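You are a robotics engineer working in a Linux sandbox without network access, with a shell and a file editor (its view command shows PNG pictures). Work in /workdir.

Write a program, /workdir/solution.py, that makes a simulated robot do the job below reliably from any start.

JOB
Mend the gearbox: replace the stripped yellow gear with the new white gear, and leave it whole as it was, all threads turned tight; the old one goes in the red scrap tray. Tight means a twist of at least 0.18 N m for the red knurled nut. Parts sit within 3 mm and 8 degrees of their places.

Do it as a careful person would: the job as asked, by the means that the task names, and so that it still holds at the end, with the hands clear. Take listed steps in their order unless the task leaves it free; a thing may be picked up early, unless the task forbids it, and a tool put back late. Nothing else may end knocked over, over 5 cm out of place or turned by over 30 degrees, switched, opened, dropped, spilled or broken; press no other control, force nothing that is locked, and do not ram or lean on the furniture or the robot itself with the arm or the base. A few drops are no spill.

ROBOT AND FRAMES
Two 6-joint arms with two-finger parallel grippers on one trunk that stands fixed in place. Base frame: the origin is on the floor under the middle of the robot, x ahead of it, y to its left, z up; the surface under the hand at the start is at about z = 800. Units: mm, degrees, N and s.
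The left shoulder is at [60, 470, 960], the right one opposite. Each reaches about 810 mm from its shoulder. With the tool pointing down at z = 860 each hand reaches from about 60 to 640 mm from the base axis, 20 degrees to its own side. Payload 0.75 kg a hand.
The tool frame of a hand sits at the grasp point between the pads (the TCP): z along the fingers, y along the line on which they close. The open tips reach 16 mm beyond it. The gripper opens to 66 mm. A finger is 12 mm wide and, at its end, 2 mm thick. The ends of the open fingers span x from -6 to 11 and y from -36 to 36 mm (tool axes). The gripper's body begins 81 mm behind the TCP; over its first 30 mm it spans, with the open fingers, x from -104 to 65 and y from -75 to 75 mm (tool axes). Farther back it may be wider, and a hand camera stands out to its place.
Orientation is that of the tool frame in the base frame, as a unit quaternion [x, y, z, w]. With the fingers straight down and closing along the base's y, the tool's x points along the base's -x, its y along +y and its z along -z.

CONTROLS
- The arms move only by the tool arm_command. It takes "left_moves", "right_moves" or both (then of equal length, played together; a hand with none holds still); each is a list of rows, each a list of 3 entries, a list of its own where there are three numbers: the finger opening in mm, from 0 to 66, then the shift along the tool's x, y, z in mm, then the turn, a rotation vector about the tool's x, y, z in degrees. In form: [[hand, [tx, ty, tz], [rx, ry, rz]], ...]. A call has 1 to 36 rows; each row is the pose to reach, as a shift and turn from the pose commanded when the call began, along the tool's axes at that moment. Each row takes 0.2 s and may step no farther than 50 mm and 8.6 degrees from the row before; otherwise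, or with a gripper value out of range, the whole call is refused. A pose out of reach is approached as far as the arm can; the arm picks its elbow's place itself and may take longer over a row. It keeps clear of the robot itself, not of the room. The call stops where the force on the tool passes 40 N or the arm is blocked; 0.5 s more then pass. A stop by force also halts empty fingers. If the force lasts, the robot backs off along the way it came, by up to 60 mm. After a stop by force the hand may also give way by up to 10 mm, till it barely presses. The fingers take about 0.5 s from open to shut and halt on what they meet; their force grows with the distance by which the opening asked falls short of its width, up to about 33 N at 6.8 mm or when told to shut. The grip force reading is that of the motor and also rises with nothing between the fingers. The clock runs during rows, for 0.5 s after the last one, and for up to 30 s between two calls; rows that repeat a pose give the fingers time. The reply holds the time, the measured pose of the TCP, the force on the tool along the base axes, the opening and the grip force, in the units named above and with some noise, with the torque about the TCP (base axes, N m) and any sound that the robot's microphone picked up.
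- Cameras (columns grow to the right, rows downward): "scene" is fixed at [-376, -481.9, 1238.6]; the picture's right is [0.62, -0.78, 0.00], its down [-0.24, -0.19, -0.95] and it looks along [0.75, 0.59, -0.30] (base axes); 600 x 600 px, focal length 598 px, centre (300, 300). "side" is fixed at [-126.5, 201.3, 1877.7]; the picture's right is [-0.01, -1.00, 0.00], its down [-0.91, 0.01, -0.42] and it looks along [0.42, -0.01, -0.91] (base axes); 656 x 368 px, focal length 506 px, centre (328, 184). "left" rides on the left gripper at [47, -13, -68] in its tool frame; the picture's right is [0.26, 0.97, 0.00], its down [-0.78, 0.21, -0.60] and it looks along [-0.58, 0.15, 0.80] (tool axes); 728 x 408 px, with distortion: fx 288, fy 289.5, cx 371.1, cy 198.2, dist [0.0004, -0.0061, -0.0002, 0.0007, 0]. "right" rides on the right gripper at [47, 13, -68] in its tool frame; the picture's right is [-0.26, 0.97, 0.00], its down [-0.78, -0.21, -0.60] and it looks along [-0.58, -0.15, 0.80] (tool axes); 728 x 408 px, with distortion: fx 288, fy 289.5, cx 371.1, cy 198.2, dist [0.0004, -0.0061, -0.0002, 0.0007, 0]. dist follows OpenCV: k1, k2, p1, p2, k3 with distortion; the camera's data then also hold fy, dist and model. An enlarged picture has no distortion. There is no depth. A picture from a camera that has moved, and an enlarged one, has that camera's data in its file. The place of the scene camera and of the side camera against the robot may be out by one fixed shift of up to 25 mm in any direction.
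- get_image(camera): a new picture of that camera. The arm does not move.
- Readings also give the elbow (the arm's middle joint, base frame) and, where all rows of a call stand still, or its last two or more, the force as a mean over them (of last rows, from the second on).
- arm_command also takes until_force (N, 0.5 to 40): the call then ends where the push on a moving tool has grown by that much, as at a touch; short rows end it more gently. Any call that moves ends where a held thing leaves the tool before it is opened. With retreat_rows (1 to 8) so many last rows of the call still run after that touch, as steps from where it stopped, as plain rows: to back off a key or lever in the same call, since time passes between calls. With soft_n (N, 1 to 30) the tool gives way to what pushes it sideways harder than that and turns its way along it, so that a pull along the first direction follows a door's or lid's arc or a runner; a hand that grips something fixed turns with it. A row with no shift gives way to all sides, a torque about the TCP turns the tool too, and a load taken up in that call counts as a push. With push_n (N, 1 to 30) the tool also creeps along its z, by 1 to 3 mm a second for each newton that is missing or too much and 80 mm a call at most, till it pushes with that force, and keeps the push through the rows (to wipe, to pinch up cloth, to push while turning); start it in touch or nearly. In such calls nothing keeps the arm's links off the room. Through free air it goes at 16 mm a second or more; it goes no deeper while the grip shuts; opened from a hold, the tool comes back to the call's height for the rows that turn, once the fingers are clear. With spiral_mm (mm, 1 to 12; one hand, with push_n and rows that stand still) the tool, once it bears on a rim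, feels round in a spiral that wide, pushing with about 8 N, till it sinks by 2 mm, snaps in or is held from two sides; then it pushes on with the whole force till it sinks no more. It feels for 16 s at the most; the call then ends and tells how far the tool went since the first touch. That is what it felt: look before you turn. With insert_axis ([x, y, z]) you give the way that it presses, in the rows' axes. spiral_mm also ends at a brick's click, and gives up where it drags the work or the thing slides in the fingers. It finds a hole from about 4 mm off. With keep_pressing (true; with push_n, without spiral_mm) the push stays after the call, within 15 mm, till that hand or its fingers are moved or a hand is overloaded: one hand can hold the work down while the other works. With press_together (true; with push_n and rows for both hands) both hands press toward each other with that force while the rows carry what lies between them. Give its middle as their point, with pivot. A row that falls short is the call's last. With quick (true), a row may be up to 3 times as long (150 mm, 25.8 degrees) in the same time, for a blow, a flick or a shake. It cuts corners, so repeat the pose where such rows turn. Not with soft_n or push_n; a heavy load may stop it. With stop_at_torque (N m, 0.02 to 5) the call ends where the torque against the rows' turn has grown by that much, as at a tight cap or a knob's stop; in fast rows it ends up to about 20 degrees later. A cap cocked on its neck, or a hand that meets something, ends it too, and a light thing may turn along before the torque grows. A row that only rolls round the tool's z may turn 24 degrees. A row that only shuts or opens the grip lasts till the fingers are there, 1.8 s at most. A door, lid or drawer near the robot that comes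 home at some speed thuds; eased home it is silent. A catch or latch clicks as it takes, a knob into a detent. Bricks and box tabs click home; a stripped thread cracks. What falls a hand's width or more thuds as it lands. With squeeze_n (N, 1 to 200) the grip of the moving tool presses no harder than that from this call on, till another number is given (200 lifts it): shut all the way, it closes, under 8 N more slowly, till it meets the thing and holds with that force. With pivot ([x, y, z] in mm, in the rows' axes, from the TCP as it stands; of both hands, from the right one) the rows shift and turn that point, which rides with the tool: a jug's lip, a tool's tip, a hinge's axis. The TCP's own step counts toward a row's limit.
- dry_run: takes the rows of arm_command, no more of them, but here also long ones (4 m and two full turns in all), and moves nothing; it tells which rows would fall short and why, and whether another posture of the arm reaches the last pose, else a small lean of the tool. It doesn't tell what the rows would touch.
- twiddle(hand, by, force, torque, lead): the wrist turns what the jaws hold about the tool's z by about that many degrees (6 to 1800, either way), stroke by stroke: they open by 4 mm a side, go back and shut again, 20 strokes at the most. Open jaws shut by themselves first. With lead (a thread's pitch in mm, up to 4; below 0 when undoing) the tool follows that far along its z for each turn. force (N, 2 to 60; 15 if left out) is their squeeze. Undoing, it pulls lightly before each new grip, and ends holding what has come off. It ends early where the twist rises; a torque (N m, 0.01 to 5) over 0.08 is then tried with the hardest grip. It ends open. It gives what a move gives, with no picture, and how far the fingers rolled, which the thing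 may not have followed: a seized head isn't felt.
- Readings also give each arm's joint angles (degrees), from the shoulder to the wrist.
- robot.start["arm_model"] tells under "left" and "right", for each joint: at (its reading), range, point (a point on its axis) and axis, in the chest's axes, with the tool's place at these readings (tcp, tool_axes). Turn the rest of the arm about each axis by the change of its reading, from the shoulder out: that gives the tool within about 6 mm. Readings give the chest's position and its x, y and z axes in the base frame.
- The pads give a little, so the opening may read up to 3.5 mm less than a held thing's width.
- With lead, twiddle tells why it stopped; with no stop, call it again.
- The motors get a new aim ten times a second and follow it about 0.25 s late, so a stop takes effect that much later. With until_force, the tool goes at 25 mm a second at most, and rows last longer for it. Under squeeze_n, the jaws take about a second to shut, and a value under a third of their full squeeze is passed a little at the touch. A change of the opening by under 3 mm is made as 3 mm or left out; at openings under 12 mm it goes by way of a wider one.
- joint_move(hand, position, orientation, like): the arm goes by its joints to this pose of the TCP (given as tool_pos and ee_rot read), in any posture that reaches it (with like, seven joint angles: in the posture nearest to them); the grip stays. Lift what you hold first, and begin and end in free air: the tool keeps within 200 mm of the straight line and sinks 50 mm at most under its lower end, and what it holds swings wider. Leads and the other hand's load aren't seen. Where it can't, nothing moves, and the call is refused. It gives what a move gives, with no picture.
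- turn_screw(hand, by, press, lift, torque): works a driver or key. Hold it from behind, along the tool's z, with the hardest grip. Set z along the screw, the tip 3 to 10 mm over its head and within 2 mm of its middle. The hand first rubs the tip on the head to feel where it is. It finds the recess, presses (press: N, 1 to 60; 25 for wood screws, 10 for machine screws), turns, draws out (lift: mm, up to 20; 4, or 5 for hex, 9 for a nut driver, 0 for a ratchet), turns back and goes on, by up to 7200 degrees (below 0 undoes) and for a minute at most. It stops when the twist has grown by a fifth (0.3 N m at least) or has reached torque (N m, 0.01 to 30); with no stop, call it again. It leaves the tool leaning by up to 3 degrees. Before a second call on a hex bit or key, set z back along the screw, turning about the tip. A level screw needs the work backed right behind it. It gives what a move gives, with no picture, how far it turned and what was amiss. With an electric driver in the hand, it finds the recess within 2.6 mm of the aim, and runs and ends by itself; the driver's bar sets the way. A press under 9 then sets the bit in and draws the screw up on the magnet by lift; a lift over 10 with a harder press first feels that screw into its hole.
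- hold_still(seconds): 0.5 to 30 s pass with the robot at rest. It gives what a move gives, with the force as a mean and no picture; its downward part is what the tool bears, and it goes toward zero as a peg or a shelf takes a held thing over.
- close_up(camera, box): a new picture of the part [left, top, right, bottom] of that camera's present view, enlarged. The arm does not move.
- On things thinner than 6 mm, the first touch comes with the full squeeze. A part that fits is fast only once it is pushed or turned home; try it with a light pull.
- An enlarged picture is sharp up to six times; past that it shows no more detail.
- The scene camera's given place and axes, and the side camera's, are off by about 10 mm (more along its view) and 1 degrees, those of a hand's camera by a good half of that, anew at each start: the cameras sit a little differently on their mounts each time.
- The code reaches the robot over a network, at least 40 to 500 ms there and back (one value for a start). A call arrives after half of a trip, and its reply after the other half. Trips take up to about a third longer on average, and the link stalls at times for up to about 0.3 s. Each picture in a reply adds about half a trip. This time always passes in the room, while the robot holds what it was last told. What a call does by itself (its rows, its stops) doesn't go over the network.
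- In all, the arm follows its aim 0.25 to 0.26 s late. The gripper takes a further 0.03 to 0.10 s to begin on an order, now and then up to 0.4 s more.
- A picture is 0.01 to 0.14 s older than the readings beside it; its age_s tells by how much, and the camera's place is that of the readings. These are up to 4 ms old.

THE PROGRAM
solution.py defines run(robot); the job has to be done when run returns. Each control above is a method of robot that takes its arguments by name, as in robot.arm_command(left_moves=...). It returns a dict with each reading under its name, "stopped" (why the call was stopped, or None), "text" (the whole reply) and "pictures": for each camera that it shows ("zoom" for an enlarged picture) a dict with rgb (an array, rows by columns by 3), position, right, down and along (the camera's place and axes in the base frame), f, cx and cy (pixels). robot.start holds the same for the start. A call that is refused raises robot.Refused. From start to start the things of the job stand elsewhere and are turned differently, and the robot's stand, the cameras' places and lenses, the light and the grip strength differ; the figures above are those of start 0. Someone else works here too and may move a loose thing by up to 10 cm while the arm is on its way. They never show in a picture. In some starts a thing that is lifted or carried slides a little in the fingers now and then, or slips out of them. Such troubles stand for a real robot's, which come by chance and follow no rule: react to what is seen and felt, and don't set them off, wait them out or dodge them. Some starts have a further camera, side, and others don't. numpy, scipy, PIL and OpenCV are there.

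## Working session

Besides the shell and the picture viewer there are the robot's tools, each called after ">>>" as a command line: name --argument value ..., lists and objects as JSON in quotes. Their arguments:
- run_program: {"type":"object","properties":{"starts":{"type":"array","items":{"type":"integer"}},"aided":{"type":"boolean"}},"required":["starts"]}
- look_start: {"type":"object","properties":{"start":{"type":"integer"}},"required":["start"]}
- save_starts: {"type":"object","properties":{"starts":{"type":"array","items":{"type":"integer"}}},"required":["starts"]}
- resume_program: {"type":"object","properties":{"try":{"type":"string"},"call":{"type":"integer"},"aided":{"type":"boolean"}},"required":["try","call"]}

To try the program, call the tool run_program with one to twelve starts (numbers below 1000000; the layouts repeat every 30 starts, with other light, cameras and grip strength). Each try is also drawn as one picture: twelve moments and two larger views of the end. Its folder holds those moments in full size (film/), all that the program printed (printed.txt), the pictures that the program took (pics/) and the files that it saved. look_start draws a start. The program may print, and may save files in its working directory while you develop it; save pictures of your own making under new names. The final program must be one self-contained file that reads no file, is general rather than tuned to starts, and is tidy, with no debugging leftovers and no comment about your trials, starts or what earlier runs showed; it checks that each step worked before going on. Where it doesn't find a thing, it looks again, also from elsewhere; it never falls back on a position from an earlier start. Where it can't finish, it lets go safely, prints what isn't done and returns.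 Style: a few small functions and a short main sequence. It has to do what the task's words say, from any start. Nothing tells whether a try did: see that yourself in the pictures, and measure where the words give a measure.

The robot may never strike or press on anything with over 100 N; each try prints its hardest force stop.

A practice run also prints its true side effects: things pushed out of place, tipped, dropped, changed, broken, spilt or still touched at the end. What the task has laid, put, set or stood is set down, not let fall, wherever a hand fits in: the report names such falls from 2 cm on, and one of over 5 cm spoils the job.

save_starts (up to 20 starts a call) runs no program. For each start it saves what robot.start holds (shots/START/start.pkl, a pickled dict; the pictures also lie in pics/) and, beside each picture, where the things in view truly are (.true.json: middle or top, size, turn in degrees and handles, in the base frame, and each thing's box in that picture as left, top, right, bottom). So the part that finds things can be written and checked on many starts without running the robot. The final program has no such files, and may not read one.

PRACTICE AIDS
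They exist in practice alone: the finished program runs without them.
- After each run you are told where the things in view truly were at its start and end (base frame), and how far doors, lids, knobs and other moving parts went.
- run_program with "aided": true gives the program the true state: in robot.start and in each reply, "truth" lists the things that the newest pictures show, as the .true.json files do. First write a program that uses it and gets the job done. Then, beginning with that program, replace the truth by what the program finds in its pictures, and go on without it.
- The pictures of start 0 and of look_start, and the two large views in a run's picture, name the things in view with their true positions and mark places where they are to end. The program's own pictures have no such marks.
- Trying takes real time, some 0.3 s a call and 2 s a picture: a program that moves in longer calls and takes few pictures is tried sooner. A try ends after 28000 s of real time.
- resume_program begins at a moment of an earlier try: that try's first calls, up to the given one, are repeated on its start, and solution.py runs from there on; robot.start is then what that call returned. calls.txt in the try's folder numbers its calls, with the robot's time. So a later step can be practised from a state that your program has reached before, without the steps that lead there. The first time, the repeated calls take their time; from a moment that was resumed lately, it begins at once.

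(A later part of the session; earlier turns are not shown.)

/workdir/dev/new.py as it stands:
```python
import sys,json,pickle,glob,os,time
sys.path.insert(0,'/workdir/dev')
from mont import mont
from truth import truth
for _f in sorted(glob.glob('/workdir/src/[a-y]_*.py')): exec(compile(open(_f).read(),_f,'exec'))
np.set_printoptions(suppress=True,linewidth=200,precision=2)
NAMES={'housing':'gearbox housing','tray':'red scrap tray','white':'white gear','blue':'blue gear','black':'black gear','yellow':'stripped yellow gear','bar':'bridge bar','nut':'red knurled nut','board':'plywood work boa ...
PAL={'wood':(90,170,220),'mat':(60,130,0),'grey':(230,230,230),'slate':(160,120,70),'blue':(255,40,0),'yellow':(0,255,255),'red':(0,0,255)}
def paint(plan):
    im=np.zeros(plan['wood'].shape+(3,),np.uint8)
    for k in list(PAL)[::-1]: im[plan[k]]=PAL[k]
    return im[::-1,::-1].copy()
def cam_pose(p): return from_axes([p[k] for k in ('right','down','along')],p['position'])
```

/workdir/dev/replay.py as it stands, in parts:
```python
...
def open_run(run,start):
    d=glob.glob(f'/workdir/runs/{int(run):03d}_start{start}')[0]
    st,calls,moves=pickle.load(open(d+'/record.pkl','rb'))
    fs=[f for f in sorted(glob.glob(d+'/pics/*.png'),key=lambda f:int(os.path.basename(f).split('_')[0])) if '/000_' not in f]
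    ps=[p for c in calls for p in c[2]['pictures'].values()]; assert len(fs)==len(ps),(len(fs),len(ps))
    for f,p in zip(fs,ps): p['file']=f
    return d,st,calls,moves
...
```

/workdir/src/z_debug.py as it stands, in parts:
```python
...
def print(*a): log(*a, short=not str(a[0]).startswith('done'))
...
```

>>> run_program --starts '[1,3,5,6,7,8,9,10,11,12,13,14]' --aided true

```text
start 1: the program ran to its end; ended at 1584 s after 729 calls; force stops 0; side effects: none; picture: runs/021_start1/film.png
truly, at the start (base frame, mm): gearbox housing middle [398.0, 47.0, 854.0], turned -85.0 degrees; black gear middle [395.0, 77.0, 853.0], turned -85.0 degrees; white gear middle [433.0, 236.0, 818.0], turned 9.0 degrees; blue gear middle [401.0, 17.0, 871.0], turned -85.0 degrees; bridge bar middle [398.0, 47.0, 886.0], turned -85.0 degrees; red knurled nut middle [398.0, 47.0, 898.0], turned -85.0 degrees; stripped yellow gear middle [398.0, 47.0, 862.0], turned -85.0 degrees; scrap top [403.0, -142.0, 813.0], turned -91.0 degrees; red scrap tray middle [403.0, -142.0, 820.0], turned -91.0 degrees; plywood work board middle [387.0, 99.0, 804.0], turned -91.0 degrees; super glue tube middle [599.0, -198.0, 805.0], turned 118.0 degrees; black cross connector middle [628.0, -62.0, 810.0], turned -74.0 degrees; super glue tube cap middle [626.0, -184.0, 806.0], turned 118.0 degrees
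truly, at the end (base frame, mm): gearbox housing middle [394.0, 55.0, 854.0], turned -100.0 degrees; black gear middle [399.0, 84.0, 853.0], turned -100.0 degrees; white gear middle [394.0, 55.0, 862.0], turned 99.0 degrees; blue gear middle [389.0, 25.0, 871.0], turned -98.0 degrees; bridge bar middle [394.0, 54.0, 886.0], turned -100.0 degrees; red knurled nut middle [394.0, 55.0, 898.0], turned 154.0 degrees; stripped yellow gear middle [409.0, -137.0, 822.0], turned -79.0 degrees; scrap top [404.0, -140.0, 813.0], turned -91.0 degrees; gearbox leaflet middle [391.0, 638.0, 933.0], turned -93.0 degrees; red scrap tray middle [404.0, -140.0, 820.0], turned -91.0 degrees; plywood work board middle [388.0, 101.0, 804.0], turned -91.0 degrees
truly, parts that move: blue motor shaft turns from 0 (shut) to 360 (open) degrees: 0 at the start, 0 to 0 on the way, 0 at the end
170   STOPPED stopped in row 7 (right hand): the held thing left the tool; the commanded pose is now the measu
170   MISSING yellow [('send', 555), ('command', 548)]
612   STOPPED stopped in row 4 (left hand): the held thing left the tool; the commanded pose is now the measur
729  calls 729 pictures 85 real 2551 s cpu 139

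start 3: the program ran to its end; ended at 1300 s after 613 calls; force stops 0; side effects: none; picture: runs/021_start3/film.png
truly, at the start (base frame, mm): gearbox housing middle [393.0, 42.0, 854.0], turned -64.0 degrees; black gear middle [381.0, 70.0, 853.0], turned -64.0 degrees; white gear middle [317.0, 246.0, 818.0], turned -169.0 degrees; blue gear middle [406.0, 15.0, 871.0], turned -64.0 degrees; bridge bar middle [393.0, 42.0, 886.0], turned -64.0 degrees; red knurled nut middle [393.0, 42.0, 898.0], turned -64.0 degrees; stripped yellow gear middle [393.0, 42.0, 862.0], turned -64.0 degrees; scrap top [398.0, -180.0, 813.0], turned -91.0 degrees; red scrap tray middle [398.0, -180.0, 820.0], turned -91.0 degrees; plywood work board middle [382.0, 61.0, 804.0], turned -91.0 degrees; blue motor shaft middle [640.0, 164.0, 835.0], turned to 0.0 degrees (shut 0.0, open 360.0); super glue tube middle [599.0, -248.0, 805.0], turned 118.0 degrees; black cross connector middle [628.0, -112.0, 810.0], turned -74.0 degrees; super glue tube cap middle [626.0, -234.0, 806.0], turned 118.0 degrees; big cardboard offcut middle [595.0, 369.0, 802.0], turned -88.0 degrees; blue turntable motor middle [657.0, 178.0, 817.0], turned 38.0 degrees
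truly, at the end (base frame, mm): gearbox housing middle [394.0, 45.0, 854.0], turned -67.0 degrees; black gear middle [382.0, 73.0, 853.0], turned -67.0 degrees; white gear middle [394.0, 45.0, 862.0], turned 140.0 degrees; blue gear middle [406.0, 17.0, 871.0], turned -68.0 degrees; bridge bar middle [395.0, 44.0, 886.0], turned -67.0 degrees; red knurled nut middle [394.0, 45.0, 898.0], turned 178.0 degrees; stripped yellow gear middle [389.0, -176.0, 822.0], turned -75.0 degrees; scrap top [398.0, -179.0, 813.0], turned -91.0 degrees; gearbox leaflet middle [380.0, 599.0, 933.0], turned -92.0 degrees; red scrap tray middle [398.0, -179.0, 820.0], turned -91.0 degrees
truly, parts that move: blue motor shaft turns from 0 (shut) to 360 (open) degrees: 0 at the start, 0 to 0 on the way, 0 at the end; right turn button turns from 0 (shut) to 90 (open) degrees: -0 at the start, -0 to -0 on the way, -0 at the end
130   STOPPED stopped in row 7 (left hand): the held thing left the tool; the commanded pose is now the measur
130   MISSING blue [('send', 555), ('command', 548)]
613  calls 613 pictures 81 real 2132 s cpu 143

start 5: the program ran to its end; ended at 673 s after 247 calls; force stops 0; side effects: none; picture: runs/021_start5/film.png
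truly, at the start (base frame, mm): gearbox housing middle [321.0, 26.0, 854.0], turned -73.0 degrees; black gear middle [312.0, 55.0, 853.0], turned -73.0 degrees; white gear middle [316.0, 211.0, 818.0], turned -4.0 degrees; blue gear middle [330.0, -2.0, 871.0], turned -73.0 degrees; bridge bar middle [321.0, 26.0, 886.0], turned -73.0 degrees; red knurled nut middle [321.0, 26.0, 898.0], turned -73.0 degrees; stripped yellow gear middle [321.0, 26.0, 862.0], turned -73.0 degrees; scrap top [359.0, -189.0, 813.0], turned -90.0 degrees; red scrap tray middle [359.0, -189.0, 820.0], turned -90.0 degrees; plywood work board middle [339.0, 51.0, 804.0], turned -90.0 degrees; black cross connector middle [578.0, -112.0, 810.0], turned -74.0 degrees; blue motor shaft middle [590.0, 164.0, 835.0], turned to 0.0 degrees (shut 0.0, open 360.0); super glue tube middle [549.0, -248.0, 805.0], turned 118.0 degrees; super glue tube cap middle [576.0, -234.0, 806.0], turned 118.0 degrees; blue turntable motor middle [607.0, 178.0, 817.0], turned 38.0 degrees; big cardboard offcut middle [545.0, 369.0, 802.0], turned -88.0 degrees
truly, at the end (base frame, mm): gearbox housing middle [321.0, 26.0, 854.0], turned -73.0 degrees; black gear middle [312.0, 55.0, 853.0], turned -73.0 degrees; white gear middle [316.0, 211.0, 818.0], turned -4.0 degrees; blue gear middle [278.0, -101.0, 818.0], turned -88.0 degrees; bridge bar middle [334.0, -339.0, 804.0], turned -177.0 degrees; red knurled nut middle [396.0, 190.0, 817.0], turned -95.0 degrees; stripped yellow gear middle [395.0, -89.0, 818.0], turned -74.0 degrees; scrap top [359.0, -189.0, 813.0], turned -90.0 degrees; gearbox leaflet middle [335.0, 577.0, 933.0], turned -90.0 degrees; red scrap tray middle [359.0, -189.0, 820.0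], turned -90.0 degrees; big cardboard offcut middle [545.0, 369.0, 802.0], turned -88.0 degrees; small cardboard offcut middle [542.0, -509.0, 802.0], turned 1.0 degrees
truly, parts that move: blue motor shaft turns from 0 (shut) to 360 (open) degrees: 0 at the start, 0 to 0 on the way, 0 at the end; right turn button turns from 0 (shut) to 90 (open) degrees: -0 at the start, -0 to -0 on the way, -0 at the end
235  stopped: the tray cannot be found. Not done: scrap the yellow gear; fit the white gear; refit the blue ge
247  calls 247 pictures 67 real 1015 s cpu 130

start 6: the program ran to its end; ended at 803 s after 300 calls; force stops 0; side effects: gb worn was dropped, not set down; picture: runs/021_start6/film.png
truly, at the start (base frame, mm): gearbox housing middle [307.0, -191.0, 854.0], turned -77.0 degrees; black gear middle [301.0, -161.0, 853.0], turned -77.0 degrees; white gear middle [299.0, 76.0, 818.0], turned 95.0 degrees; blue gear middle [314.0, -220.0, 871.0], turned -77.0 degrees; bridge bar middle [307.0, -191.0, 886.0], turned -77.0 degrees; red knurled nut middle [307.0, -191.0, 898.0], turned -77.0 degrees; stripped yellow gear middle [307.0, -191.0, 862.0], turned -77.0 degrees; scrap top [343.0, -350.0, 813.0], turned -92.0 degrees; gearbox leaflet middle [334.0, 492.0, 933.0], turned -92.0 degrees; red scrap tray middle [343.0, -350.0, 820.0], turned -92.0 degrees; super glue tube middle [549.0, -348.0, 805.0], turned 118.0 degrees; plywood work board middle [331.0, -110.0, 804.0], turned -92.0 degrees; super glue tube cap middle [576.0, -334.0, 806.0], turned 118.0 degrees; big cardboard offcut middle [545.0, 269.0, 802.0], turned -88.0 degrees; pencil middle [575.0, -475.0, 804.0], turned -76.0 degrees; black cross connector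 middle [578.0, -212.0, 810.0], turned -74.0 degrees
truly, at the end (base frame, mm): gearbox housing middle [308.0, -190.0, 854.0], turned -77.0 degrees; black gear middle [301.0, -161.0, 853.0], turned -77.0 degrees; white gear middle [299.0, 76.0, 818.0], turned 95.0 degrees; blue gear middle [394.0, -119.0, 818.0], turned -137.0 degrees; bridge bar middle [337.0, 3.0, 813.0], turned 178.0 degrees; red knurled nut middle [395.0, -59.0, 817.0], turned -156.0 degrees; stripped yellow gear middle [272.0, -58.0, 818.0], turned 133.0 degrees; scrap top [343.0, -350.0, 813.0], turned -92.0 degrees; gearbox leaflet middle [334.0, 492.0, 933.0], turned -92.0 degrees; red scrap tray middle [343.0, -350.0, 820.0], turned -92.0 degrees; big cardboard offcut middle [545.0, 269.0, 802.0], turned -88.0 degrees; plywood work board middle [331.0, -110.0, 804.0], turned -92.0 degrees; super glue tube middle [549.0, -348.0, 805.0], turned 118.0 degrees
truly, parts that move: blue motor shaft turns from 0 (shut) to 360 (open) degrees: 0 at the start, 0 to 0 on the way, 0 at the end; glue stick in the gun slides from 0 (shut) to 72 (open) mm: 0 at the start, 0 to 0 on the way, 0 at the end
262  stopped: the tray cannot be found. Not done: scrap the yellow gear; fit the white gear; refit the blue ge
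264   STOPPED stopped in row 5 (right hand): the held thing left the tool; the commanded pose is now the measu
264   MISSING yellow [('send', 555), ('command', 548)]
300  calls 300 pictures 77 real 1145 s cpu 136

start 7: the program ran to its end; ended at 654 s after 315 calls; force stops 0; side effects: none; picture: runs/021_start7/film.png
truly, at the start (base frame, mm): gearbox housing middle [333.0, -7.0, 854.0], turned -101.0 degrees; black gear middle [339.0, 23.0, 853.0], turned -101.0 degrees; white gear middle [252.0, 159.0, 818.0], turned -112.0 degrees; blue gear middle [328.0, -36.0, 871.0], turned -101.0 degrees; bridge bar middle [333.0, -7.0, 886.0], turned -101.0 degrees; red knurled nut middle [333.0, -7.0, 898.0], turned -101.0 degrees; stripped yellow gear middle [333.0, -7.0, 862.0], turned -101.0 degrees; scrap top [339.0, -186.0, 813.0], turned -90.0 degrees; plywood work board middle [320.0, 54.0, 804.0], turned -90.0 degrees; red scrap tray middle [339.0, -186.0, 820.0], turned -90.0 degrees; blue motor shaft middle [590.0, 164.0, 835.0], turned to 0.0 degrees (shut 0.0, open 360.0); super glue tube middle [549.0, -248.0, 805.0], turned 118.0 degrees; blue turntable motor middle [607.0, 178.0, 817.0], turned 38.0 degrees; black cross connector middle [578.0, -112.0, 810.0], turned -74.0 degrees; super glue tube cap middle [576.0, -234.0, 806.0], turned 118.0 degrees
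truly, at the end (base frame, mm): gearbox housing middle [333.0, -7.0, 854.0], turned -101.0 degrees; black gear middle [339.0, 22.0, 853.0], turned -101.0 degrees; white gear middle [252.0, 159.0, 818.0], turned -112.0 degrees; blue gear middle [327.0, -36.0, 871.0], turned -101.0 degrees; bridge bar middle [333.0, -7.0, 886.0], turned -101.0 degrees; red knurled nut middle [333.0, -7.0, 904.0], turned -166.0 degrees; stripped yellow gear middle [333.0, -7.0, 862.0], turned -101.0 degrees; scrap top [339.0, -186.0, 813.0], turned -90.0 degrees; gearbox leaflet middle [336.0, 596.0, 933.0], turned -86.0 degrees; red scrap tray middle [339.0, -186.0, 820.0], turned -90.0 degrees; big cardboard offcut middle [545.0, 369.0, 802.0], turned -88.0 degrees; small cardboard offcut middle [542.0, -509.0, 802.0], turned 1.0 degrees
truly, parts that move: blue motor shaft turns from 0 (shut) to 360 (open) degrees: 0 at the start, 0 to 0 on the way, 0 at the end
103   MISSING nut [('reach_round', 965), ('check_mounted', 955)]
313  stopped: the nut cannot be found. Not done: put the nut aside; put the bar aside; put the blue gear aside
315  calls 315 pictures 137 real 972 s cpu 124

start 8: the program ran to its end; ended at 1413 s after 712 calls; force stops 0; side effects: none; picture: runs/021_start8/film.png
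truly, at the start (base frame, mm): gearbox housing middle [341.0, -28.0, 854.0], turned -93.0 degrees; black gear middle [342.0, 2.0, 853.0], turned -93.0 degrees; white gear middle [352.0, 131.0, 818.0], turned -37.0 degrees; blue gear middle [339.0, -58.0, 871.0], turned -93.0 degrees; bridge bar middle [341.0, -28.0, 886.0], turned -93.0 degrees; red knurled nut middle [341.0, -28.0, 898.0], turned -93.0 degrees; stripped yellow gear middle [341.0, -28.0, 862.0], turned -93.0 degrees; scrap top [404.0, -271.0, 813.0], turned -88.0 degrees; plywood work board middle [376.0, -31.0, 804.0], turned -88.0 degrees; red scrap tray middle [404.0, -271.0, 820.0], turned -88.0 degrees; blue motor shaft middle [640.0, 114.0, 835.0], turned to 0.0 degrees (shut 0.0, open 360.0); blue turntable motor middle [657.0, 127.0, 817.0], turned 38.0 degrees; big cardboard offcut middle [595.0, 319.0, 802.0], turned -88.0 degrees; super glue tube middle [599.0, -298.0, 805.0], turned 118.0 degrees; black cross connector middle [628.0, -162.0, 810.0], turned -74.0 degrees; super glue tube cap middle [626.0, -284.0, 806.0], turned 118.0 degrees
truly, at the end (base frame, mm): gearbox housing middle [338.0, -35.0, 854.0], turned -75.0 degrees; black gear middle [331.0, -6.0, 853.0], turned -76.0 degrees; white gear middle [338.0, -35.0, 862.0], turned -65.0 degrees; blue gear middle [346.0, -64.0, 871.0], turned -75.0 degrees; bridge bar middle [339.0, -35.0, 886.0], turned -75.0 degrees; red knurled nut middle [338.0, -35.0, 898.0], turned 129.0 degrees; stripped yellow gear middle [405.0, -274.0, 822.0], turned -91.0 degrees; scrap top [401.0, -271.0, 813.0], turned -88.0 degrees; gearbox leaflet middle [380.0, 545.0, 933.0], turned -89.0 degrees; red scrap tray middle [401.0, -271.0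, 820.0], turned -88.0 degrees
truly, parts that move: blue motor shaft turns from 0 (shut) to 360 (open) degrees: 0 at the start, 0 to 0 on the way, 0 at the end; glue stick in the gun slides from 0 (shut) to 72 (open) mm: 0 at the start, 0 to 0 on the way, 0 at the end
solution.py:872: RuntimeWarning: divide by zero encountered in scalar divide
  cost = 100 / (room - 3) + 40 / min(slack, 40) + tilt_of(tool @ DOWN) / 4 + (roll / 100) ** 2
712  calls 712 pictures 83 real 2260 s cpu 128

start 9: the program ran to its end; ended at 674 s after 316 calls; force stops 0; side effects: none; picture: runs/021_start9/film.png
truly, at the start (base frame, mm): gearbox housing middle [402.0, -45.0, 854.0], turned -90.0 degrees; black gear middle [402.0, -15.0, 853.0], turned -90.0 degrees; white gear middle [334.0, 140.0, 818.0], turned -152.0 degrees; blue gear middle [402.0, -75.0, 871.0], turned -90.0 degrees; bridge bar middle [402.0, -45.0, 886.0], turned -90.0 degrees; red knurled nut middle [402.0, -45.0, 898.0], turned -90.0 degrees; stripped yellow gear middle [402.0, -45.0, 862.0], turned -90.0 degrees; scrap top [405.0, -201.0, 813.0], turned -91.0 degrees; red scrap tray middle [405.0, -201.0, 820.0], turned -91.0 degrees; plywood work board middle [389.0, 39.0, 804.0], turned -91.0 degrees; super glue tube middle [599.0, -248.0, 805.0], turned 118.0 degrees; black cross connector middle [628.0, -112.0, 810.0], turned -74.0 degrees; super glue tube cap middle [626.0, -234.0, 806.0], turned 118.0 degrees; pencil middle [625.0, -375.0, 804.0], turned -76.0 degrees; blue motor shaft middle [640.0, 164.0, 835.0], turned to 0.0 degrees (shut 0.0, open 360.0)
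truly, at the end (base frame, mm): gearbox housing middle [400.0, -44.0, 854.0], turned -88.0 degrees; black gear middle [400.0, -14.0, 853.0], turned -89.0 degrees; white gear middle [334.0, 140.0, 818.0], turned -152.0 degrees; blue gear middle [402.0, -74.0, 871.0], turned -88.0 degrees; bridge bar middle [401.0, -44.0, 886.0], turned -88.0 degrees; red knurled nut middle [546.0, -30.0, 811.0], turned 44.0 degrees; stripped yellow gear middle [401.0, -44.0, 862.0], turned -89.0 degrees; scrap top [405.0, -201.0, 813.0], turned -91.0 degrees; gearbox leaflet middle [373.0, 575.0, 933.0], turned -89.0 degrees; red scrap tray middle [405.0, -201.0, 820.0], turned -91.0 degrees
truly, parts that move: blue motor shaft turns from 0 (shut) to 360 (open) degrees: 0 at the start, 0 to 0 on the way, 0 at the end
114   MISSING nut [('unscrew', 1145), ('check_mounted', 955)]
313  stopped: the nut cannot be found. Not done: undo the nut; put the nut aside; put the bar aside; put the b
316  calls 316 pictures 124 real 942 s cpu 110

start 10: the program ran to its end; ended at 638 s after 246 calls; force stops 0; side effects: none; picture: runs/021_start10/film.png
truly, at the start (base frame, mm): gearbox housing middle [402.0, 65.0, 854.0], turned -103.0 degrees; black gear middle [409.0, 94.0, 853.0], turned -103.0 degrees; white gear middle [322.0, 257.0, 818.0], turned 33.0 degrees; blue gear middle [396.0, 36.0, 871.0], turned -103.0 degrees; bridge bar middle [402.0, 65.0, 886.0], turned -103.0 degrees; red knurled nut middle [402.0, 65.0, 898.0], turned -103.0 degrees; stripped yellow gear middle [402.0, 65.0, 862.0], turned -103.0 degrees; scrap top [404.0, -183.0, 813.0], turned -90.0 degrees; red scrap tray middle [404.0, -183.0, 820.0], turned -90.0 degrees;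 plywood work board middle [383.0, 57.0, 804.0], turned -90.0 degrees; blue motor shaft middle [640.0, 164.0, 835.0], turned to 0.0 degrees (shut 0.0, open 360.0); super glue tube middle [599.0, -248.0, 805.0], turned 118.0 degrees; black cross connector middle [628.0, -112.0, 810.0], turned -74.0 degrees
truly, at the end (base frame, mm): gearbox housing middle [402.0, 65.0, 854.0], turned -103.0 degrees; black gear middle [408.0, 94.0, 853.0], turned -103.0 degrees; white gear middle [322.0, 257.0, 818.0], turned 33.0 degrees; blue gear middle [446.0, 265.0, 818.0], turned -164.0 degrees; bridge bar middle [314.0, 136.0, 813.0], turned -87.0 degrees; red knurled nut middle [386.0, 229.0, 817.0], turned -95.0 degrees; stripped yellow gear middle [325.0, -59.0, 818.0], turned -151.0 degrees; scrap top [404.0, -183.0, 813.0], turned -90.0 degrees; gearbox leaflet middle [379.0, 608.0, 933.0], turned -90.0 degrees; red scrap tray middle [404.0, -183.0, 820.0], turned -90.0 degrees
truly, parts that move: blue motor shaft turns from 0 (shut) to 360 (open) degrees: 0 at the start, 0 to 0 on the way, 0 at the end; right turn button turns from 0 (shut) to 90 (open) degrees: -0 at the start, -0 to -0 on the way, -0 at the end; glue stick in the gun slides from 0 (shut) to 72 (open) mm: 0 at the start, 0 to 0 on the way, 0 at the end
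234  stopped: the tray cannot be found. Not done: scrap the yellow gear; fit the white gear; refit the blue ge
246  calls 246 pictures 65 real 984 s cpu 130

start 11: the program ran to its end; ended at 1925 s after 893 calls; force stops 0; side effects: none; picture: runs/021_start11/film.png
truly, at the start (base frame, mm): gearbox housing middle [393.0, -74.0, 854.0], turned -100.0 degrees; black gear middle [398.0, -45.0, 853.0], turned -100.0 degrees; white gear middle [369.0, 185.0, 818.0], turned 43.0 degrees; blue gear middle [388.0, -104.0, 871.0], turned -100.0 degrees; bridge bar middle [393.0, -74.0, 886.0], turned -100.0 degrees; red knurled nut middle [393.0, -74.0, 898.0], turned -100.0 degrees; stripped yellow gear middle [393.0, -74.0, 862.0], turned -100.0 degrees; scrap top [409.0, -261.0, 813.0], turned -90.0 degrees; plywood work board middle [389.0, -21.0, 804.0], turned -90.0 degrees; red scrap tray middle [409.0, -261.0, 820.0], turned -90.0 degrees; blue motor shaft middle [640.0, 114.0, 835.0], turned to 0.0 degrees (shut 0.0, open 360.0)
truly, at the end (base frame, mm): gearbox housing middle [385.0, -76.0, 854.0], turned -101.0 degrees; black gear middle [390.0, -47.0, 853.0], turned -101.0 degrees; white gear middle [385.0, -76.0, 862.0], turned 136.0 degrees; blue gear middle [379.0, -106.0, 871.0], turned -102.0 degrees; bridge bar middle [386.0, -76.0, 886.0], turned -102.0 degrees; red knurled nut middle [385.0, -76.0, 898.0], turned 28.0 degrees; stripped yellow gear middle [415.0, -259.0, 822.0], turned 178.0 degrees; scrap top [406.0, -262.0, 813.0], turned -90.0 degrees; gearbox leaflet middle [366.0, 545.0, 933.0], turned -91.0 degrees; red scrap tray middle [406.0, -262.0, 820.0], turned -90.0 degrees
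truly, parts that move: blue motor shaft turns from 0 (shut) to 360 (open) degrees: 0 at the start, 0 to 0 on the way, 0 at the end; right turn button turns from 0 (shut) to 90 (open) degrees: -0 at the start, -0 to -0 on the way, -0 at the end
741   STOPPED stopped in row 4 (right hand): the held thing left the tool; the commanded pose is now the measu
891  stopped: it does not work, try after try. Not done: tighten the nut
893  calls 893 pictures 89 real 3093 s cpu 130

start 12: the program ran to its end; ended at 602 s after 245 calls; force stops 0; side effects: none; picture: runs/021_start12/film.png
truly, at the start (base frame, mm): gearbox housing middle [343.0, -57.0, 854.0], turned -106.0 degrees; black gear middle [351.0, -28.0, 853.0], turned -106.0 degrees; white gear middle [305.0, 145.0, 818.0], turned 18.0 degrees; blue gear middle [335.0, -86.0, 871.0], turned -106.0 degrees; bridge bar middle [343.0, -57.0, 886.0], turned -106.0 degrees; red knurled nut middle [343.0, -57.0, 898.0], turned -106.0 degrees; stripped yellow gear middle [343.0, -57.0, 862.0], turned -106.0 degrees; scrap top [339.0, -268.0, 813.0], turned -91.0 degrees; red scrap tray middle [339.0, -268.0, 820.0], turned -91.0 degrees; plywood work board middle [323.0, -27.0, 804.0], turned -91.0 degrees; super glue tube middle [549.0, -298.0, 805.0], turned 118.0 degrees; super glue tube cap middle [576.0, -284.0, 806.0], turned 118.0 degrees; black cross connector middle [578.0, -162.0, 810.0], turned -74.0 degrees; blue motor shaft middle [590.0, 114.0, 835.0], turned to 0.0 degrees (shut 0.0, open 360.0); pencil middle [575.0, -425.0, 804.0], turned -76.0 degrees; blue turntable motor middle [607.0, 127.0, 817.0], turned 38.0 degrees
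truly, at the end (base frame, mm): gearbox housing middle [343.0, -57.0, 854.0], turned -106.0 degrees; black gear middle [352.0, -28.0, 853.0], turned -106.0 degrees; white gear middle [305.0, 145.0, 818.0], turned 18.0 degrees; blue gear middle [283.0, -382.0, 809.0], turned -105.0 degrees; bridge bar middle [245.0, -191.0, 813.0], turned -90.0 degrees; red knurled nut middle [257.0, 49.0, 817.0], turned -78.0 degrees; stripped yellow gear middle [381.0, -430.0, 809.0], turned -171.0 degrees; scrap top [339.0, -268.0, 813.0], turned -91.0 degrees; gearbox leaflet middle [338.0, 538.0, 933.0], turned -91.0 degrees; red scrap tray middle [339.0, -268.0, 820.0], turned -91.0 degrees; big cardboard offcut middle [545.0, 319.0, 802.0], turned -88.0 degrees
truly, parts that move: blue motor shaft turns from 0 (shut) to 360 (open) degrees: 0 at the start, 0 to 0 on the way, 0 at the end; glue stick in the gun slides from 0 (shut) to 72 (open) mm: 0 at the start, 0 to 0 on the way, 0 at the end
233  stopped: the tray cannot be found. Not done: scrap the yellow gear; fit the white gear; refit the blue ge
245  calls 245 pictures 69 real 972 s cpu 127

start 13: the program ran to its end; ended at 1169 s after 425 calls; force stops 0; side effects: none; picture: runs/021_start13/film.png
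truly, at the start (base frame, mm): gearbox housing middle [372.0, 151.0, 854.0], turned -81.0 degrees; black gear middle [367.0, 181.0, 853.0], turned -81.0 degrees; white gear middle [275.0, 154.0, 818.0], turned -125.0 degrees; blue gear middle [377.0, 121.0, 871.0], turned -81.0 degrees; bridge bar middle [372.0, 151.0, 886.0], turned -81.0 degrees; red knurled nut middle [372.0, 151.0, 898.0], turned -81.0 degrees; stripped yellow gear middle [372.0, 151.0, 862.0], turned -81.0 degrees; scrap top [362.0, -80.0, 813.0], turned -89.0 degrees; red scrap tray middle [362.0, -80.0, 820.0], turned -89.0 degrees; plywood work board middle [337.0, 159.0, 804.0], turned -89.0 degrees; super glue tube middle [549.0, -148.0, 805.0], turned 118.0 degrees; black cross connector middle [578.0, -12.0, 810.0], turned -74.0 degrees; super glue tube cap middle [576.0, -134.0, 806.0], turned 118.0 degrees; pencil middle [575.0, -275.0, 804.0], turned -76.0 degrees; middle black plastic scrap middle [685.0, -138.0, 801.0], turned -115.0 degrees; cardboard disc middle [649.0, 151.0, 804.0], turned -90.0 degrees
truly, at the end (base frame, mm): gearbox housing middle [369.0, 152.0, 854.0], turned -83.0 degrees; black gear middle [366.0, 182.0, 853.0], turned -83.0 degrees; white gear middle [369.0, 152.0, 862.0], turned 138.0 degrees; blue gear middle [373.0, 122.0, 871.0], turned -83.0 degrees; bridge bar middle [369.0, 151.0, 886.0], turned -83.0 degrees; red knurled nut middle [369.0, 152.0, 898.0], turned 59.0 degrees; stripped yellow gear middle [356.0, -78.0, 822.0], turned -31.0 degrees; scrap top [362.0, -80.0, 813.0], turned -89.0 degrees; plywood work board middle [337.0, 160.0, 804.0], turned -89.0 degrees; gearbox leaflet middle [343.0, 707.0, 933.0], turned -91.0 degrees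; small cardboard offcut middle [541.0, -409.0, 802.0], turned 1.0 degrees; big cardboard offcut middle [545.0, 469.0, 802.0], turned -88.0 degrees; red scrap tray middle [362.0, -80.0, 820.0], turned -89.0 degrees
truly, parts that move: blue motor shaft turns from 0 (shut) to 360 (open) degrees: 0 at the start, 0 to 0 on the way, 0 at the end; right turn button turns from 0 (shut) to 90 (open) degrees: -0 at the start, -0 to -0 on the way, -0 at the end
425  calls 425 pictures 77 real 1695 s cpu 128

start 14: the program ran to its end; ended at 1141 s after 474 calls; force stops 0; side effects: none; picture: runs/021_start14/film.png
truly, at the start (base frame, mm): gearbox housing middle [324.0, -61.0, 854.0], turned -68.0 degrees; black gear middle [313.0, -33.0, 853.0], turned -68.0 degrees; white gear middle [380.0, 144.0, 818.0], turned -21.0 degrees; blue gear middle [335.0, -89.0, 871.0], turned -68.0 degrees; bridge bar middle [324.0, -61.0, 886.0], turned -68.0 degrees; red knurled nut middle [324.0, -61.0, 898.0], turned -68.0 degrees; stripped yellow gear middle [324.0, -61.0, 862.0], turned -68.0 degrees; scrap top [346.0, -234.0, 813.0], turned -92.0 degrees; plywood work board middle [334.0, 6.0, 804.0], turned -92.0 degrees; red scrap tray middle [346.0, -234.0, 820.0], turned -92.0 degrees; blue motor shaft middle [590.0, 114.0, 835.0], turned to 0.0 degrees (shut 0.0, open 360.0); super glue tube middle [549.0, -298.0, 805.0], turned 118.0 degrees; blue turntable motor middle [607.0, 127.0, 817.0], turned 38.0 degrees; black cross connector middle [578.0, -162.0, 810.0], turned -74.0 degrees; super glue tube cap middle [576.0, -284.0, 806.0], turned 118.0 degrees
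truly, at the end (base frame, mm): gearbox housing middle [321.0, -62.0, 854.0], turned -68.0 degrees; black gear middle [310.0, -35.0, 853.0], turned -68.0 degrees; white gear middle [321.0, -62.0, 862.0], turned -83.0 degrees; blue gear middle [332.0, -90.0, 871.0], turned -67.0 degrees; bridge bar middle [321.0, -63.0, 886.0], turned -68.0 degrees; red knurled nut middle [321.0, -62.0, 898.0], turned -156.0 degrees; stripped yellow gear middle [354.0, -230.0, 822.0], turned 179.0 degrees; scrap top [346.0, -234.0, 813.0], turned -92.0 degrees; gearbox leaflet middle [335.0, 546.0, 933.0], turned -91.0 degrees; red scrap tray middle [346.0, -234.0, 820.0], turned -92.0 degrees; big cardboard offcut middle [545.0, 319.0, 802.0], turned -88.0 degrees
truly, parts that move: blue motor shaft turns from 0 (shut) to 360 (open) degrees: 0 at the start, 0 to 0 on the way, 0 at the end; right turn button turns from 0 (shut) to 90 (open) degrees: -0 at the start, -0 to -0 on the way, -0 at the end
180   MISSING None [('take', 980), ('reach_round', 972)]
474  calls 474 pictures 77 real 1729 s cpu 125
```

```bash
cd /workdir
for s in 5 6 10 12; do grep -A3 -E "take ->" runs/021_start$s/log.txt | grep -A3 -B0 -E "^1[5-9][0-9].*take ->" | head -0; grep -E "spots red|look_at -> tray" runs/021_start$s/log.txt | tail -n +2 | head -4 | cut -c1-140; echo; done; sed -n '/take yellow/,/done: scrap/p' runs/021_start1/log.txt | cut -c1-170 | head -24; sed -n '/take blue/,/done: put the blue/p' runs/021_start3/log.txt | cut -c1-170 | head -18; grep -A12 "stopped: the tray" runs/021_start6/log.txt | cut -c1-170; grep "held yellow" runs/021_start6/log.txt | cut -c1-100 | awk 'NR%3==1'
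```

```text
176  spots red 0.82[ 334 -194    0]
176  look_at -> tray False (356.0 -192.0 809.0 y92.0 t0.0) T(359 -189 809 y-90 t0 @176)
184   spots red 0.80[ 334 -194    0]
184   look_at -> tray False (356.0 -192.0 809.0 y92.0 t0.0) T(359 -189 809 y-90 t0 @184)

198  spots red 0.91[ 340 -352    0]
198  look_at -> tray False (344.0 -348.0 809.0 y88.0 t0.0) T(343 -350 809 y-92 t0 @198)
206   spots red 0.90[ 332 -354    0]
206   look_at -> tray False (344.0 -348.0 809.0 y88.0 t0.0) T(343 -350 809 y-92 t0 @206)

179  spots red 0.85[ 390 -188    0]
179  look_at -> tray False (408.0 -186.0 809.0 y92.0 t0.0) T(404 -183 809 y-90 t0 @179)
187   spots red 0.78[ 400 -184    0]
187   look_at -> tray False (408.0 -186.0 809.0 y92.0 t0.0) T(404 -183 809 y-90 t0 @187)

169  spots red 0.75[ 312 -270    0]
169  look_at -> tray False (338.0 -272.0 809.0 y88.0 t0.0) T(339 -268 809 y-91 t0 @169)
177   spots red 0.72[ 304 -270    0]
177   look_at -> tray False (338.0 -272.0 809.0 y88.0 t0.0) T(339 -268 809 y-91 t0 @177)

159  take yellow right tool (399.4 48.3 869.9 y-85.3 t15.0) T(398 47 853 y-85 t0 @159)
164   find -> box 0.82 (396.8 50.3 809.8 y-85.4 t0.8) d[-2.5  1.8  0.8]
164   level -> right lean [1.6 0.6 0.7] rise -0.3
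165   find -> white 0.58 (396.3 51.7 852.9 y-70.6 t0.3) d[-0.3 -0.2 -0.1]
165   check_mounted -> yellow -0.1 T(398 47 853 y-85 t0 @165) T(398 47 809 y-85 t0 @165)
168   reach_round -> part (396.6 51.9 853.0 y-85.4 t0.0) tool (397.1 51.6 868.6 y-85.5 t14.8) T(398 47 853 y-85 t0 @168)
170   STOPPED stopped in row 7 (right hand): the held thing left the tool; the commanded pose is now the measured one
170   MISSING yellow [('send', 555), ('command', 548)]
170  take yellow right tool (396.6 51.7 869.9 y-100.4 t15.0) T(398 46 859 y-88 t0 @170)
173   find -> box 0.76 (397.1 51.0 808.6 y-85.3 t0.1) d[ 0.5 -0.9 -0.4]
173   level -> right lean [1.6 0.5 0.7] rise 0.1
174   find -> white 0.60 (397.1 50.6 852.6 y-73.9 t0.4) d[-0.2 -0.7 -0.4]
174   check_mounted -> yellow -0.4 T(398 46 853 y-88 t0 @174) T(398 47 809 y-85 t0 @174)
176   reach_round -> part (397.2 51.2 853.0 y-85.3 t0.0) tool (397.7 51.3 871.0 y-100.3 t15.0) T(398 46 853 y-88 t0 @176)
178   move err [ 0.2 -0.8  5.4 -0.1 -0.3  0.3] F[ -9.3 -13.1  -3.1] M0.06 w42.2 slack 10
179  take -> F[-1.  -0.6 -0.9] M0.00 w42.2
183  find -> white 0.65 (395.1 -273.2 1010.3 y-136.2 t14.5) d[0.5 1.2 0.9]
183  held yellow (4.4 -0.1 15.8 y-15.4 t14.5) change [-0.8  1.1 -0.9  0.3 -0.5 -0.1]
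183  spots red 1.17[ 408 -138   88]
183  look_at -> tray True (408.0 -138.0 809.0 y88.0 t0.0) T(403 -142 809 y-91 t0 @183)
183  set_down yellow tray (408.0 -138.0 813.0 y88.0 t0.0)
187   find -> white 0.72 (408.4 -146.0 918.8 y-63.9 t0.3) d[ 0.   0.1 -0.2]
187   held yellow (4.4 -0.2 16.0 y-15.5 t14.6) change [-0.1 -0.   0.2 -0.1  0.1  0. ]
189   move err [-1.1  1.9  5.4  0.4 -0.2 -0. ] F[-2.1 -1.8  6.4] M-0.02 w42.2 slack 153
122  take blue left tool (408.2 17.6 878.7 y115.8 t5.0) T(407 16 862 y-64 t0 @122)
125   find -> box 0.81 (394.3 46.2 808.7 y-64.4 t0.3) d[ 0.1 -0.2 -0.3]
125   level -> left lean [ 0.6 -1.4 -2. ] rise -0.7
126   find -> blue 0.73 (407.4 19.0 861.5 y-59.5 t0.1) d[-0.1  0.5 -0.5]
126   check_mounted -> blue -0.5 T(407 16 862 y-64 t0 @126) T(393 43 809 y-64 t0 @126)
128   reach_round -> part (407.4 18.5 862.0 y-64.4 t0.0) tool (407.3 17.4 878.4 y115.4 t4.6) T(407 16 862 y-64 t0 @128)
130   STOPPED stopped in row 7 (left hand): the held thing left the tool; the commanded pose is now the measured one
130   MISSING blue [('send', 555), ('command', 548)]
130  take blue left tool (408.3 16.8 878.7 y115.6 t5.0) T(406 16 862 y-65 t0 @130)
132   find -> box 0.77 (394.4 45.6 808.9 y-64.4 t0.1) d[-0.1 -0.  -0.1]
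132   level -> left lean [ 0.6 -1.3 -2. ] rise -0.7
133   find -> blue 0.75 (407.1 19.0 861.5 y-60.3 t0.1) d[-0.1  0.2 -0.5]
133   check_mounted -> blue -0.5 T(406 16 862 y-65 t0 @133) T(393 43 809 y-64 t0 @133)
138   reach_round -> part (407.3 18.7 862.0 y-64.4 t0.0) tool (406.8 17.9 876.0 y115.6 t4.8) T(406 16 862 y-65 t0 @138)
140   move err [ 0.7 -0.2  0.7  0.  -0.2 -0.1] F[ 1.8 -2.5 -1. ] M-0.01 w43.4 slack 20
140  take -> F[ 1.8 -2.5 -1. ] M-0.01 w43.4
140  set_down blue ground (393.9 232.3 809.0 y87.3 t0.0)
144   find -> blue 0.86 (385.4 231.8 926.0 y1.4 t0.7) d[ 0.7 -0.2  2.2]
262  stopped: the tray cannot be found. Not done: scrap the yellow gear; fit the white gear; refit the blue gear; refit the bar; put the nut on; tighten the nut
262  set_down yellow ground (309.1 -52.5 809.0 y88.7 t0.0)
264   STOPPED stopped in row 5 (right hand): the held thing left the tool; the commanded pose is now the measured one
264   MISSING yellow [('send', 555), ('command', 548)]
264  hunt yellow
267   candidates -> yellow 1.27[312 -40   0] 0.30[298  80   0]
270   spots yellow 1.24[312 -40   0]
271   find -> white 0.78 (310.6 -39.8 808.6 y104.0 t0.3) d[-1.4  0.2 -0.4]
271   look_at -> yellow True (310.6 -39.8 808.6 y104.0 t0.0) T(312 -44 809 y119 t0 @271)
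271  hunt -> (310.6 -39.8 808.6 y104.0 t0.0)T(312 -44 809 y119 t0 @271)
271  take yellow left tool (310.6 -41.7 825.4 y89.0 t5.0) T(312 -44 809 y119 t0 @271)
274   move err [  5.1  -3.4 -11.6   1.4   0.2   0.1] F[  6.8 -12.9   6.3] M0.01 w63.0 slack 4
276   spots yellow 1.17[314 -38   0]
198  held yellow (0.7 -0.2 16.6 y-0.1 t5.2) change [-0.8  0.3  0.4 -0.   0.  -0. ]
210   held yellow (0.7 -0.2 16.5 y-0.1 t5.4) change [-0.  -0.  -0.   0.1 -0.1  0. ]
222   held yellow (0.7 -0.2 16.6 y-0.1 t5.2) change [ 0.1  0.  -0.1 -0.1 -0.  -0. ]
234   held yellow (0.8 -0.2 17.5 y-0.1 t5.4) change [-0.1 -0.   0.1 -0.1 -0.1 -0. ]
246   held yellow (1.0 -0.2 18.7 y-0.1 t2.4) change [0.5 0.1 1.  0.1 2.8 0. ]
258   held yellow (1.5 -0.2 22.3 y-0.1 t3.6) change [-0.1 -0.1  0.3 -0.   0.2  0. ]
```

```bash
cd /workdir && cat > dev/txt.py <<'EOF'
# txt.py RUN START calls... : compact view of recorded calls
from replay import *
d,s0,calls,moves=open_run(*sys.argv[1:3])
for k in map(int,sys.argv[3:]):
    n,kw,r=calls[k-1]
    side='left' if 'left_moves' in kw else 'right'
    if n!='arm_command': print(k,n); continue
    rows=kw[side+'_moves']
    print(k,side,len(rows),'rows last',rows[-1][0],np.round(rows[-1][1],1),np.round(rows[-1][2],1),'| t',r['t'],'pos',r[side+'_tool_pos'],'F',r[side+'_wrist_force'],'M',r[side+'_moment'],'w',r[side+'_grip_width'],'gf',r[side+'_gripper_force'],r['stopped'] and r['stopped'][:60],[l for l in r['text'].split('\n') if 'sound' in l.lower() or 'hear' in l.lower()])
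EOF
python3 dev/txt.py 21 1 169 170; python3 dev/txt.py 21 3 129 130; python3 dev/txt.py 21 6 263 264; sed -n '/unscrew/,$p' runs/021_start9/log.txt | cut -c1-150 | head -34
```

```text
169 right 2 rows last 0 [0 0 0] [0 0 0] | t 505.2 pos [396.2, 52.2, 868.8] F [7.3, 10.4, 2.0] M [-0.13, 0.16, 0.04] w 43.4 gf 33.5 None []
170 right 15 rows last 0 [-13.7  -1.5 -49.1] [0.2 0.  0.1] | t 507.9 pos [396.2, 50.4, 892.5] F [-4.4, -3.6, -2.6] M [0.13, -0.06, -0.03] w 12.5 gf 33.2 stopped in row 7 (right hand): the held thing left the tool; []
129 left 2 rows last 0 [0 0 0] [0 0 0] | t 379.9 pos [407.5, 17.2, 879.2] F [1.3, -1.7, 1.0] M [0.04, 0.02, 0.02] w 43.4 gf 32.8 None []
130 left 13 rows last 0 [ -2.6  -0.8 -42.8] [0.  0.2 0.1] | t 382.1 pos [407.1, 18.1, 900.9] F [0.6, 0.0, 0.4] M [0.14, 0.04, -0.02] w 5.6 gf 32.9 stopped in row 7 (left hand): the held thing left the tool;  []
263 right 36 rows last 0 [-69.1 411.6   2.4] [ 1.9 -0.  84.2] | t 708.2 pos [308.5, -77.4, 1015.2] F [-4.5, -7.1, -3.1] M [0.1, -0.04, 0.07] w 42.1 gf 28.2 None []
264 right 8 rows last 0 [31.6  9.2 -4.2] [-0.2  0.3  7.3] | t 710.2 pos [307.7, -43.4, 1015.2] F [-2.1, -3.8, -1.5] M [0.06, 0.02, 0.02] w 0.0 gf 23.1 stopped in row 5 (right hand): the held thing left the tool; ['heard: thud']
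 28  unscrew 
 31   find -> box 0.91 (399.6 -40.9 808.2 y-89.5 t0.2) d[ 1.3 -0.6 -0.8]
 31   level -> right lean [-1.6  1.7  2.7] rise -0.6
 32   find -> nut 0.66 (399.2 -40.4 890.7 y-72.8 t0.2) d[-0.1  0.4  0.7]
 32   check_mounted -> nut 0.7 T(402 -45 890 y-90 t0 @32) T(402 -45 809 y-90 t0 @32)
 39   roll -25 j5 115.4 (399.2 -41.2 909.4 y118.1 t0.1) F[-0.1  0.3  0.7] M-0.10 w25.7
 43   roll -280 j5 -140.0 (398.7 -40.9 910.2 y13.6 t0.1) F[0.9 2.7 0.3] M-0.07 w25.5
 50   roll -280 j5 -140.5 (399.4 -40.8 910.9 y14.0 t0.1) F[-1.  -0.7  0.1] M-0.12 w25.7
 56   roll -280 j5 -140.2 (396.9 -40.3 909.8 y14.0 t0.3) F[2.9 6.5 0.4] M-0.12 w25.5
 64   roll -280 j5 -140.6 (396.7 -40.4 909.1 y14.3 t0.3) F[-0.2  0.6  0.5] M-0.10 w25.2
 72   roll -280 j5 -140.3 (396.9 -40.6 911.5 y14.0 t0.3) F[-0.8  1.4  0.2] M-0.09 w25.7
 80   roll -280 j5 -140.9 (395.9 -40.5 910.0 y14.8 t0.5) F[0.6 2.1 1.3] M-0.09 w25.7
 88   roll -280 j5 -140.5 (397.3 -40.5 909.2 y14.1 t0.4) F[-2.7 -2.5 -4.3] M-0.08 w25.2
 94   roll -280 j5 -140.6 (397.5 -40.3 909.8 y14.3 t0.2) F[4.1 4.4 0.8] M-0.09 w25.5
102   roll -280 j5 -140.5 (395.6 -39.6 912.5 y14.4 t0.4) F[-0.2  2.2  2.3] M-0.09 w25.7
110   roll -280 j5 -141.0 (400.0 -40.4 909.4 y14.7 t0.3) F[6.9 8.9 3.7] M-0.07 w24.7
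113   find -> box 0.93 (397.1 -41.3 809.8 y-87.8 t0.7) d[-2.2 -0.5  0.8]
113   level -> right lean [-2.   1.1  2.7] rise -1.2
114   find -> nut 0.20 (401.7 -41.0 889.4 y-75.4 t0.2) d[ 3.  -0.3 -0.6]
114   MISSING nut [('unscrew', 1145), ('check_mounted', 955)]
114  hunt nut
118   candidates -> nut 1.27[540 -24   0] 0.69[ 452 -240    0] 0.67[ 364 -158    0]
121   spots red 1.25[540 -28   0]
122   find -> nut 0.38 (539.1 -28.6 807.1 y-76.4 t0.6) d[-0.9 -0.6 -1.9]
122   look_at -> nut False (398.6 -40.7 809.0 y-87.8 t0.0) T(546 -30 796 y44 t28 @122)
125   spots red 0.70[ 448 -236    0] 0.54[ 426 -236    0] 0.42[ 450 -214    0]
126   find -> nut 0.22 (450.0 -238.6 798.5 y-87.8 t0.1) d[  2.   -2.6 -10.5]
127   find -> nut 0.12 (431.8 -242.0 816.0 y-75.0 t0.1) d[ 5.8 -6.   7. ]
128   find -> nut 0.12 (456.5 -216.8 816.5 y-79.7 t0.2) d[ 6.5 -2.8  7.5]
128   look_at -> nut False (398.6 -40.7 809.0 y-87.8 t0.0) T(546 -30 796 y44 t28 @128)
131   candidates -> nut 0.80[536 -24   0]
134   spots red 1.24[540 -28   0]
135   find -> nut 0.39 (536.3 -29.7 812.9 y-85.3 t0.7) d[-3.7 -1.7  3.9]
135   look_at -> nut False (398.6 -40.7 809.0 y-87.8 t0.0) T(546 -30 796 y44 t28 @135)
```

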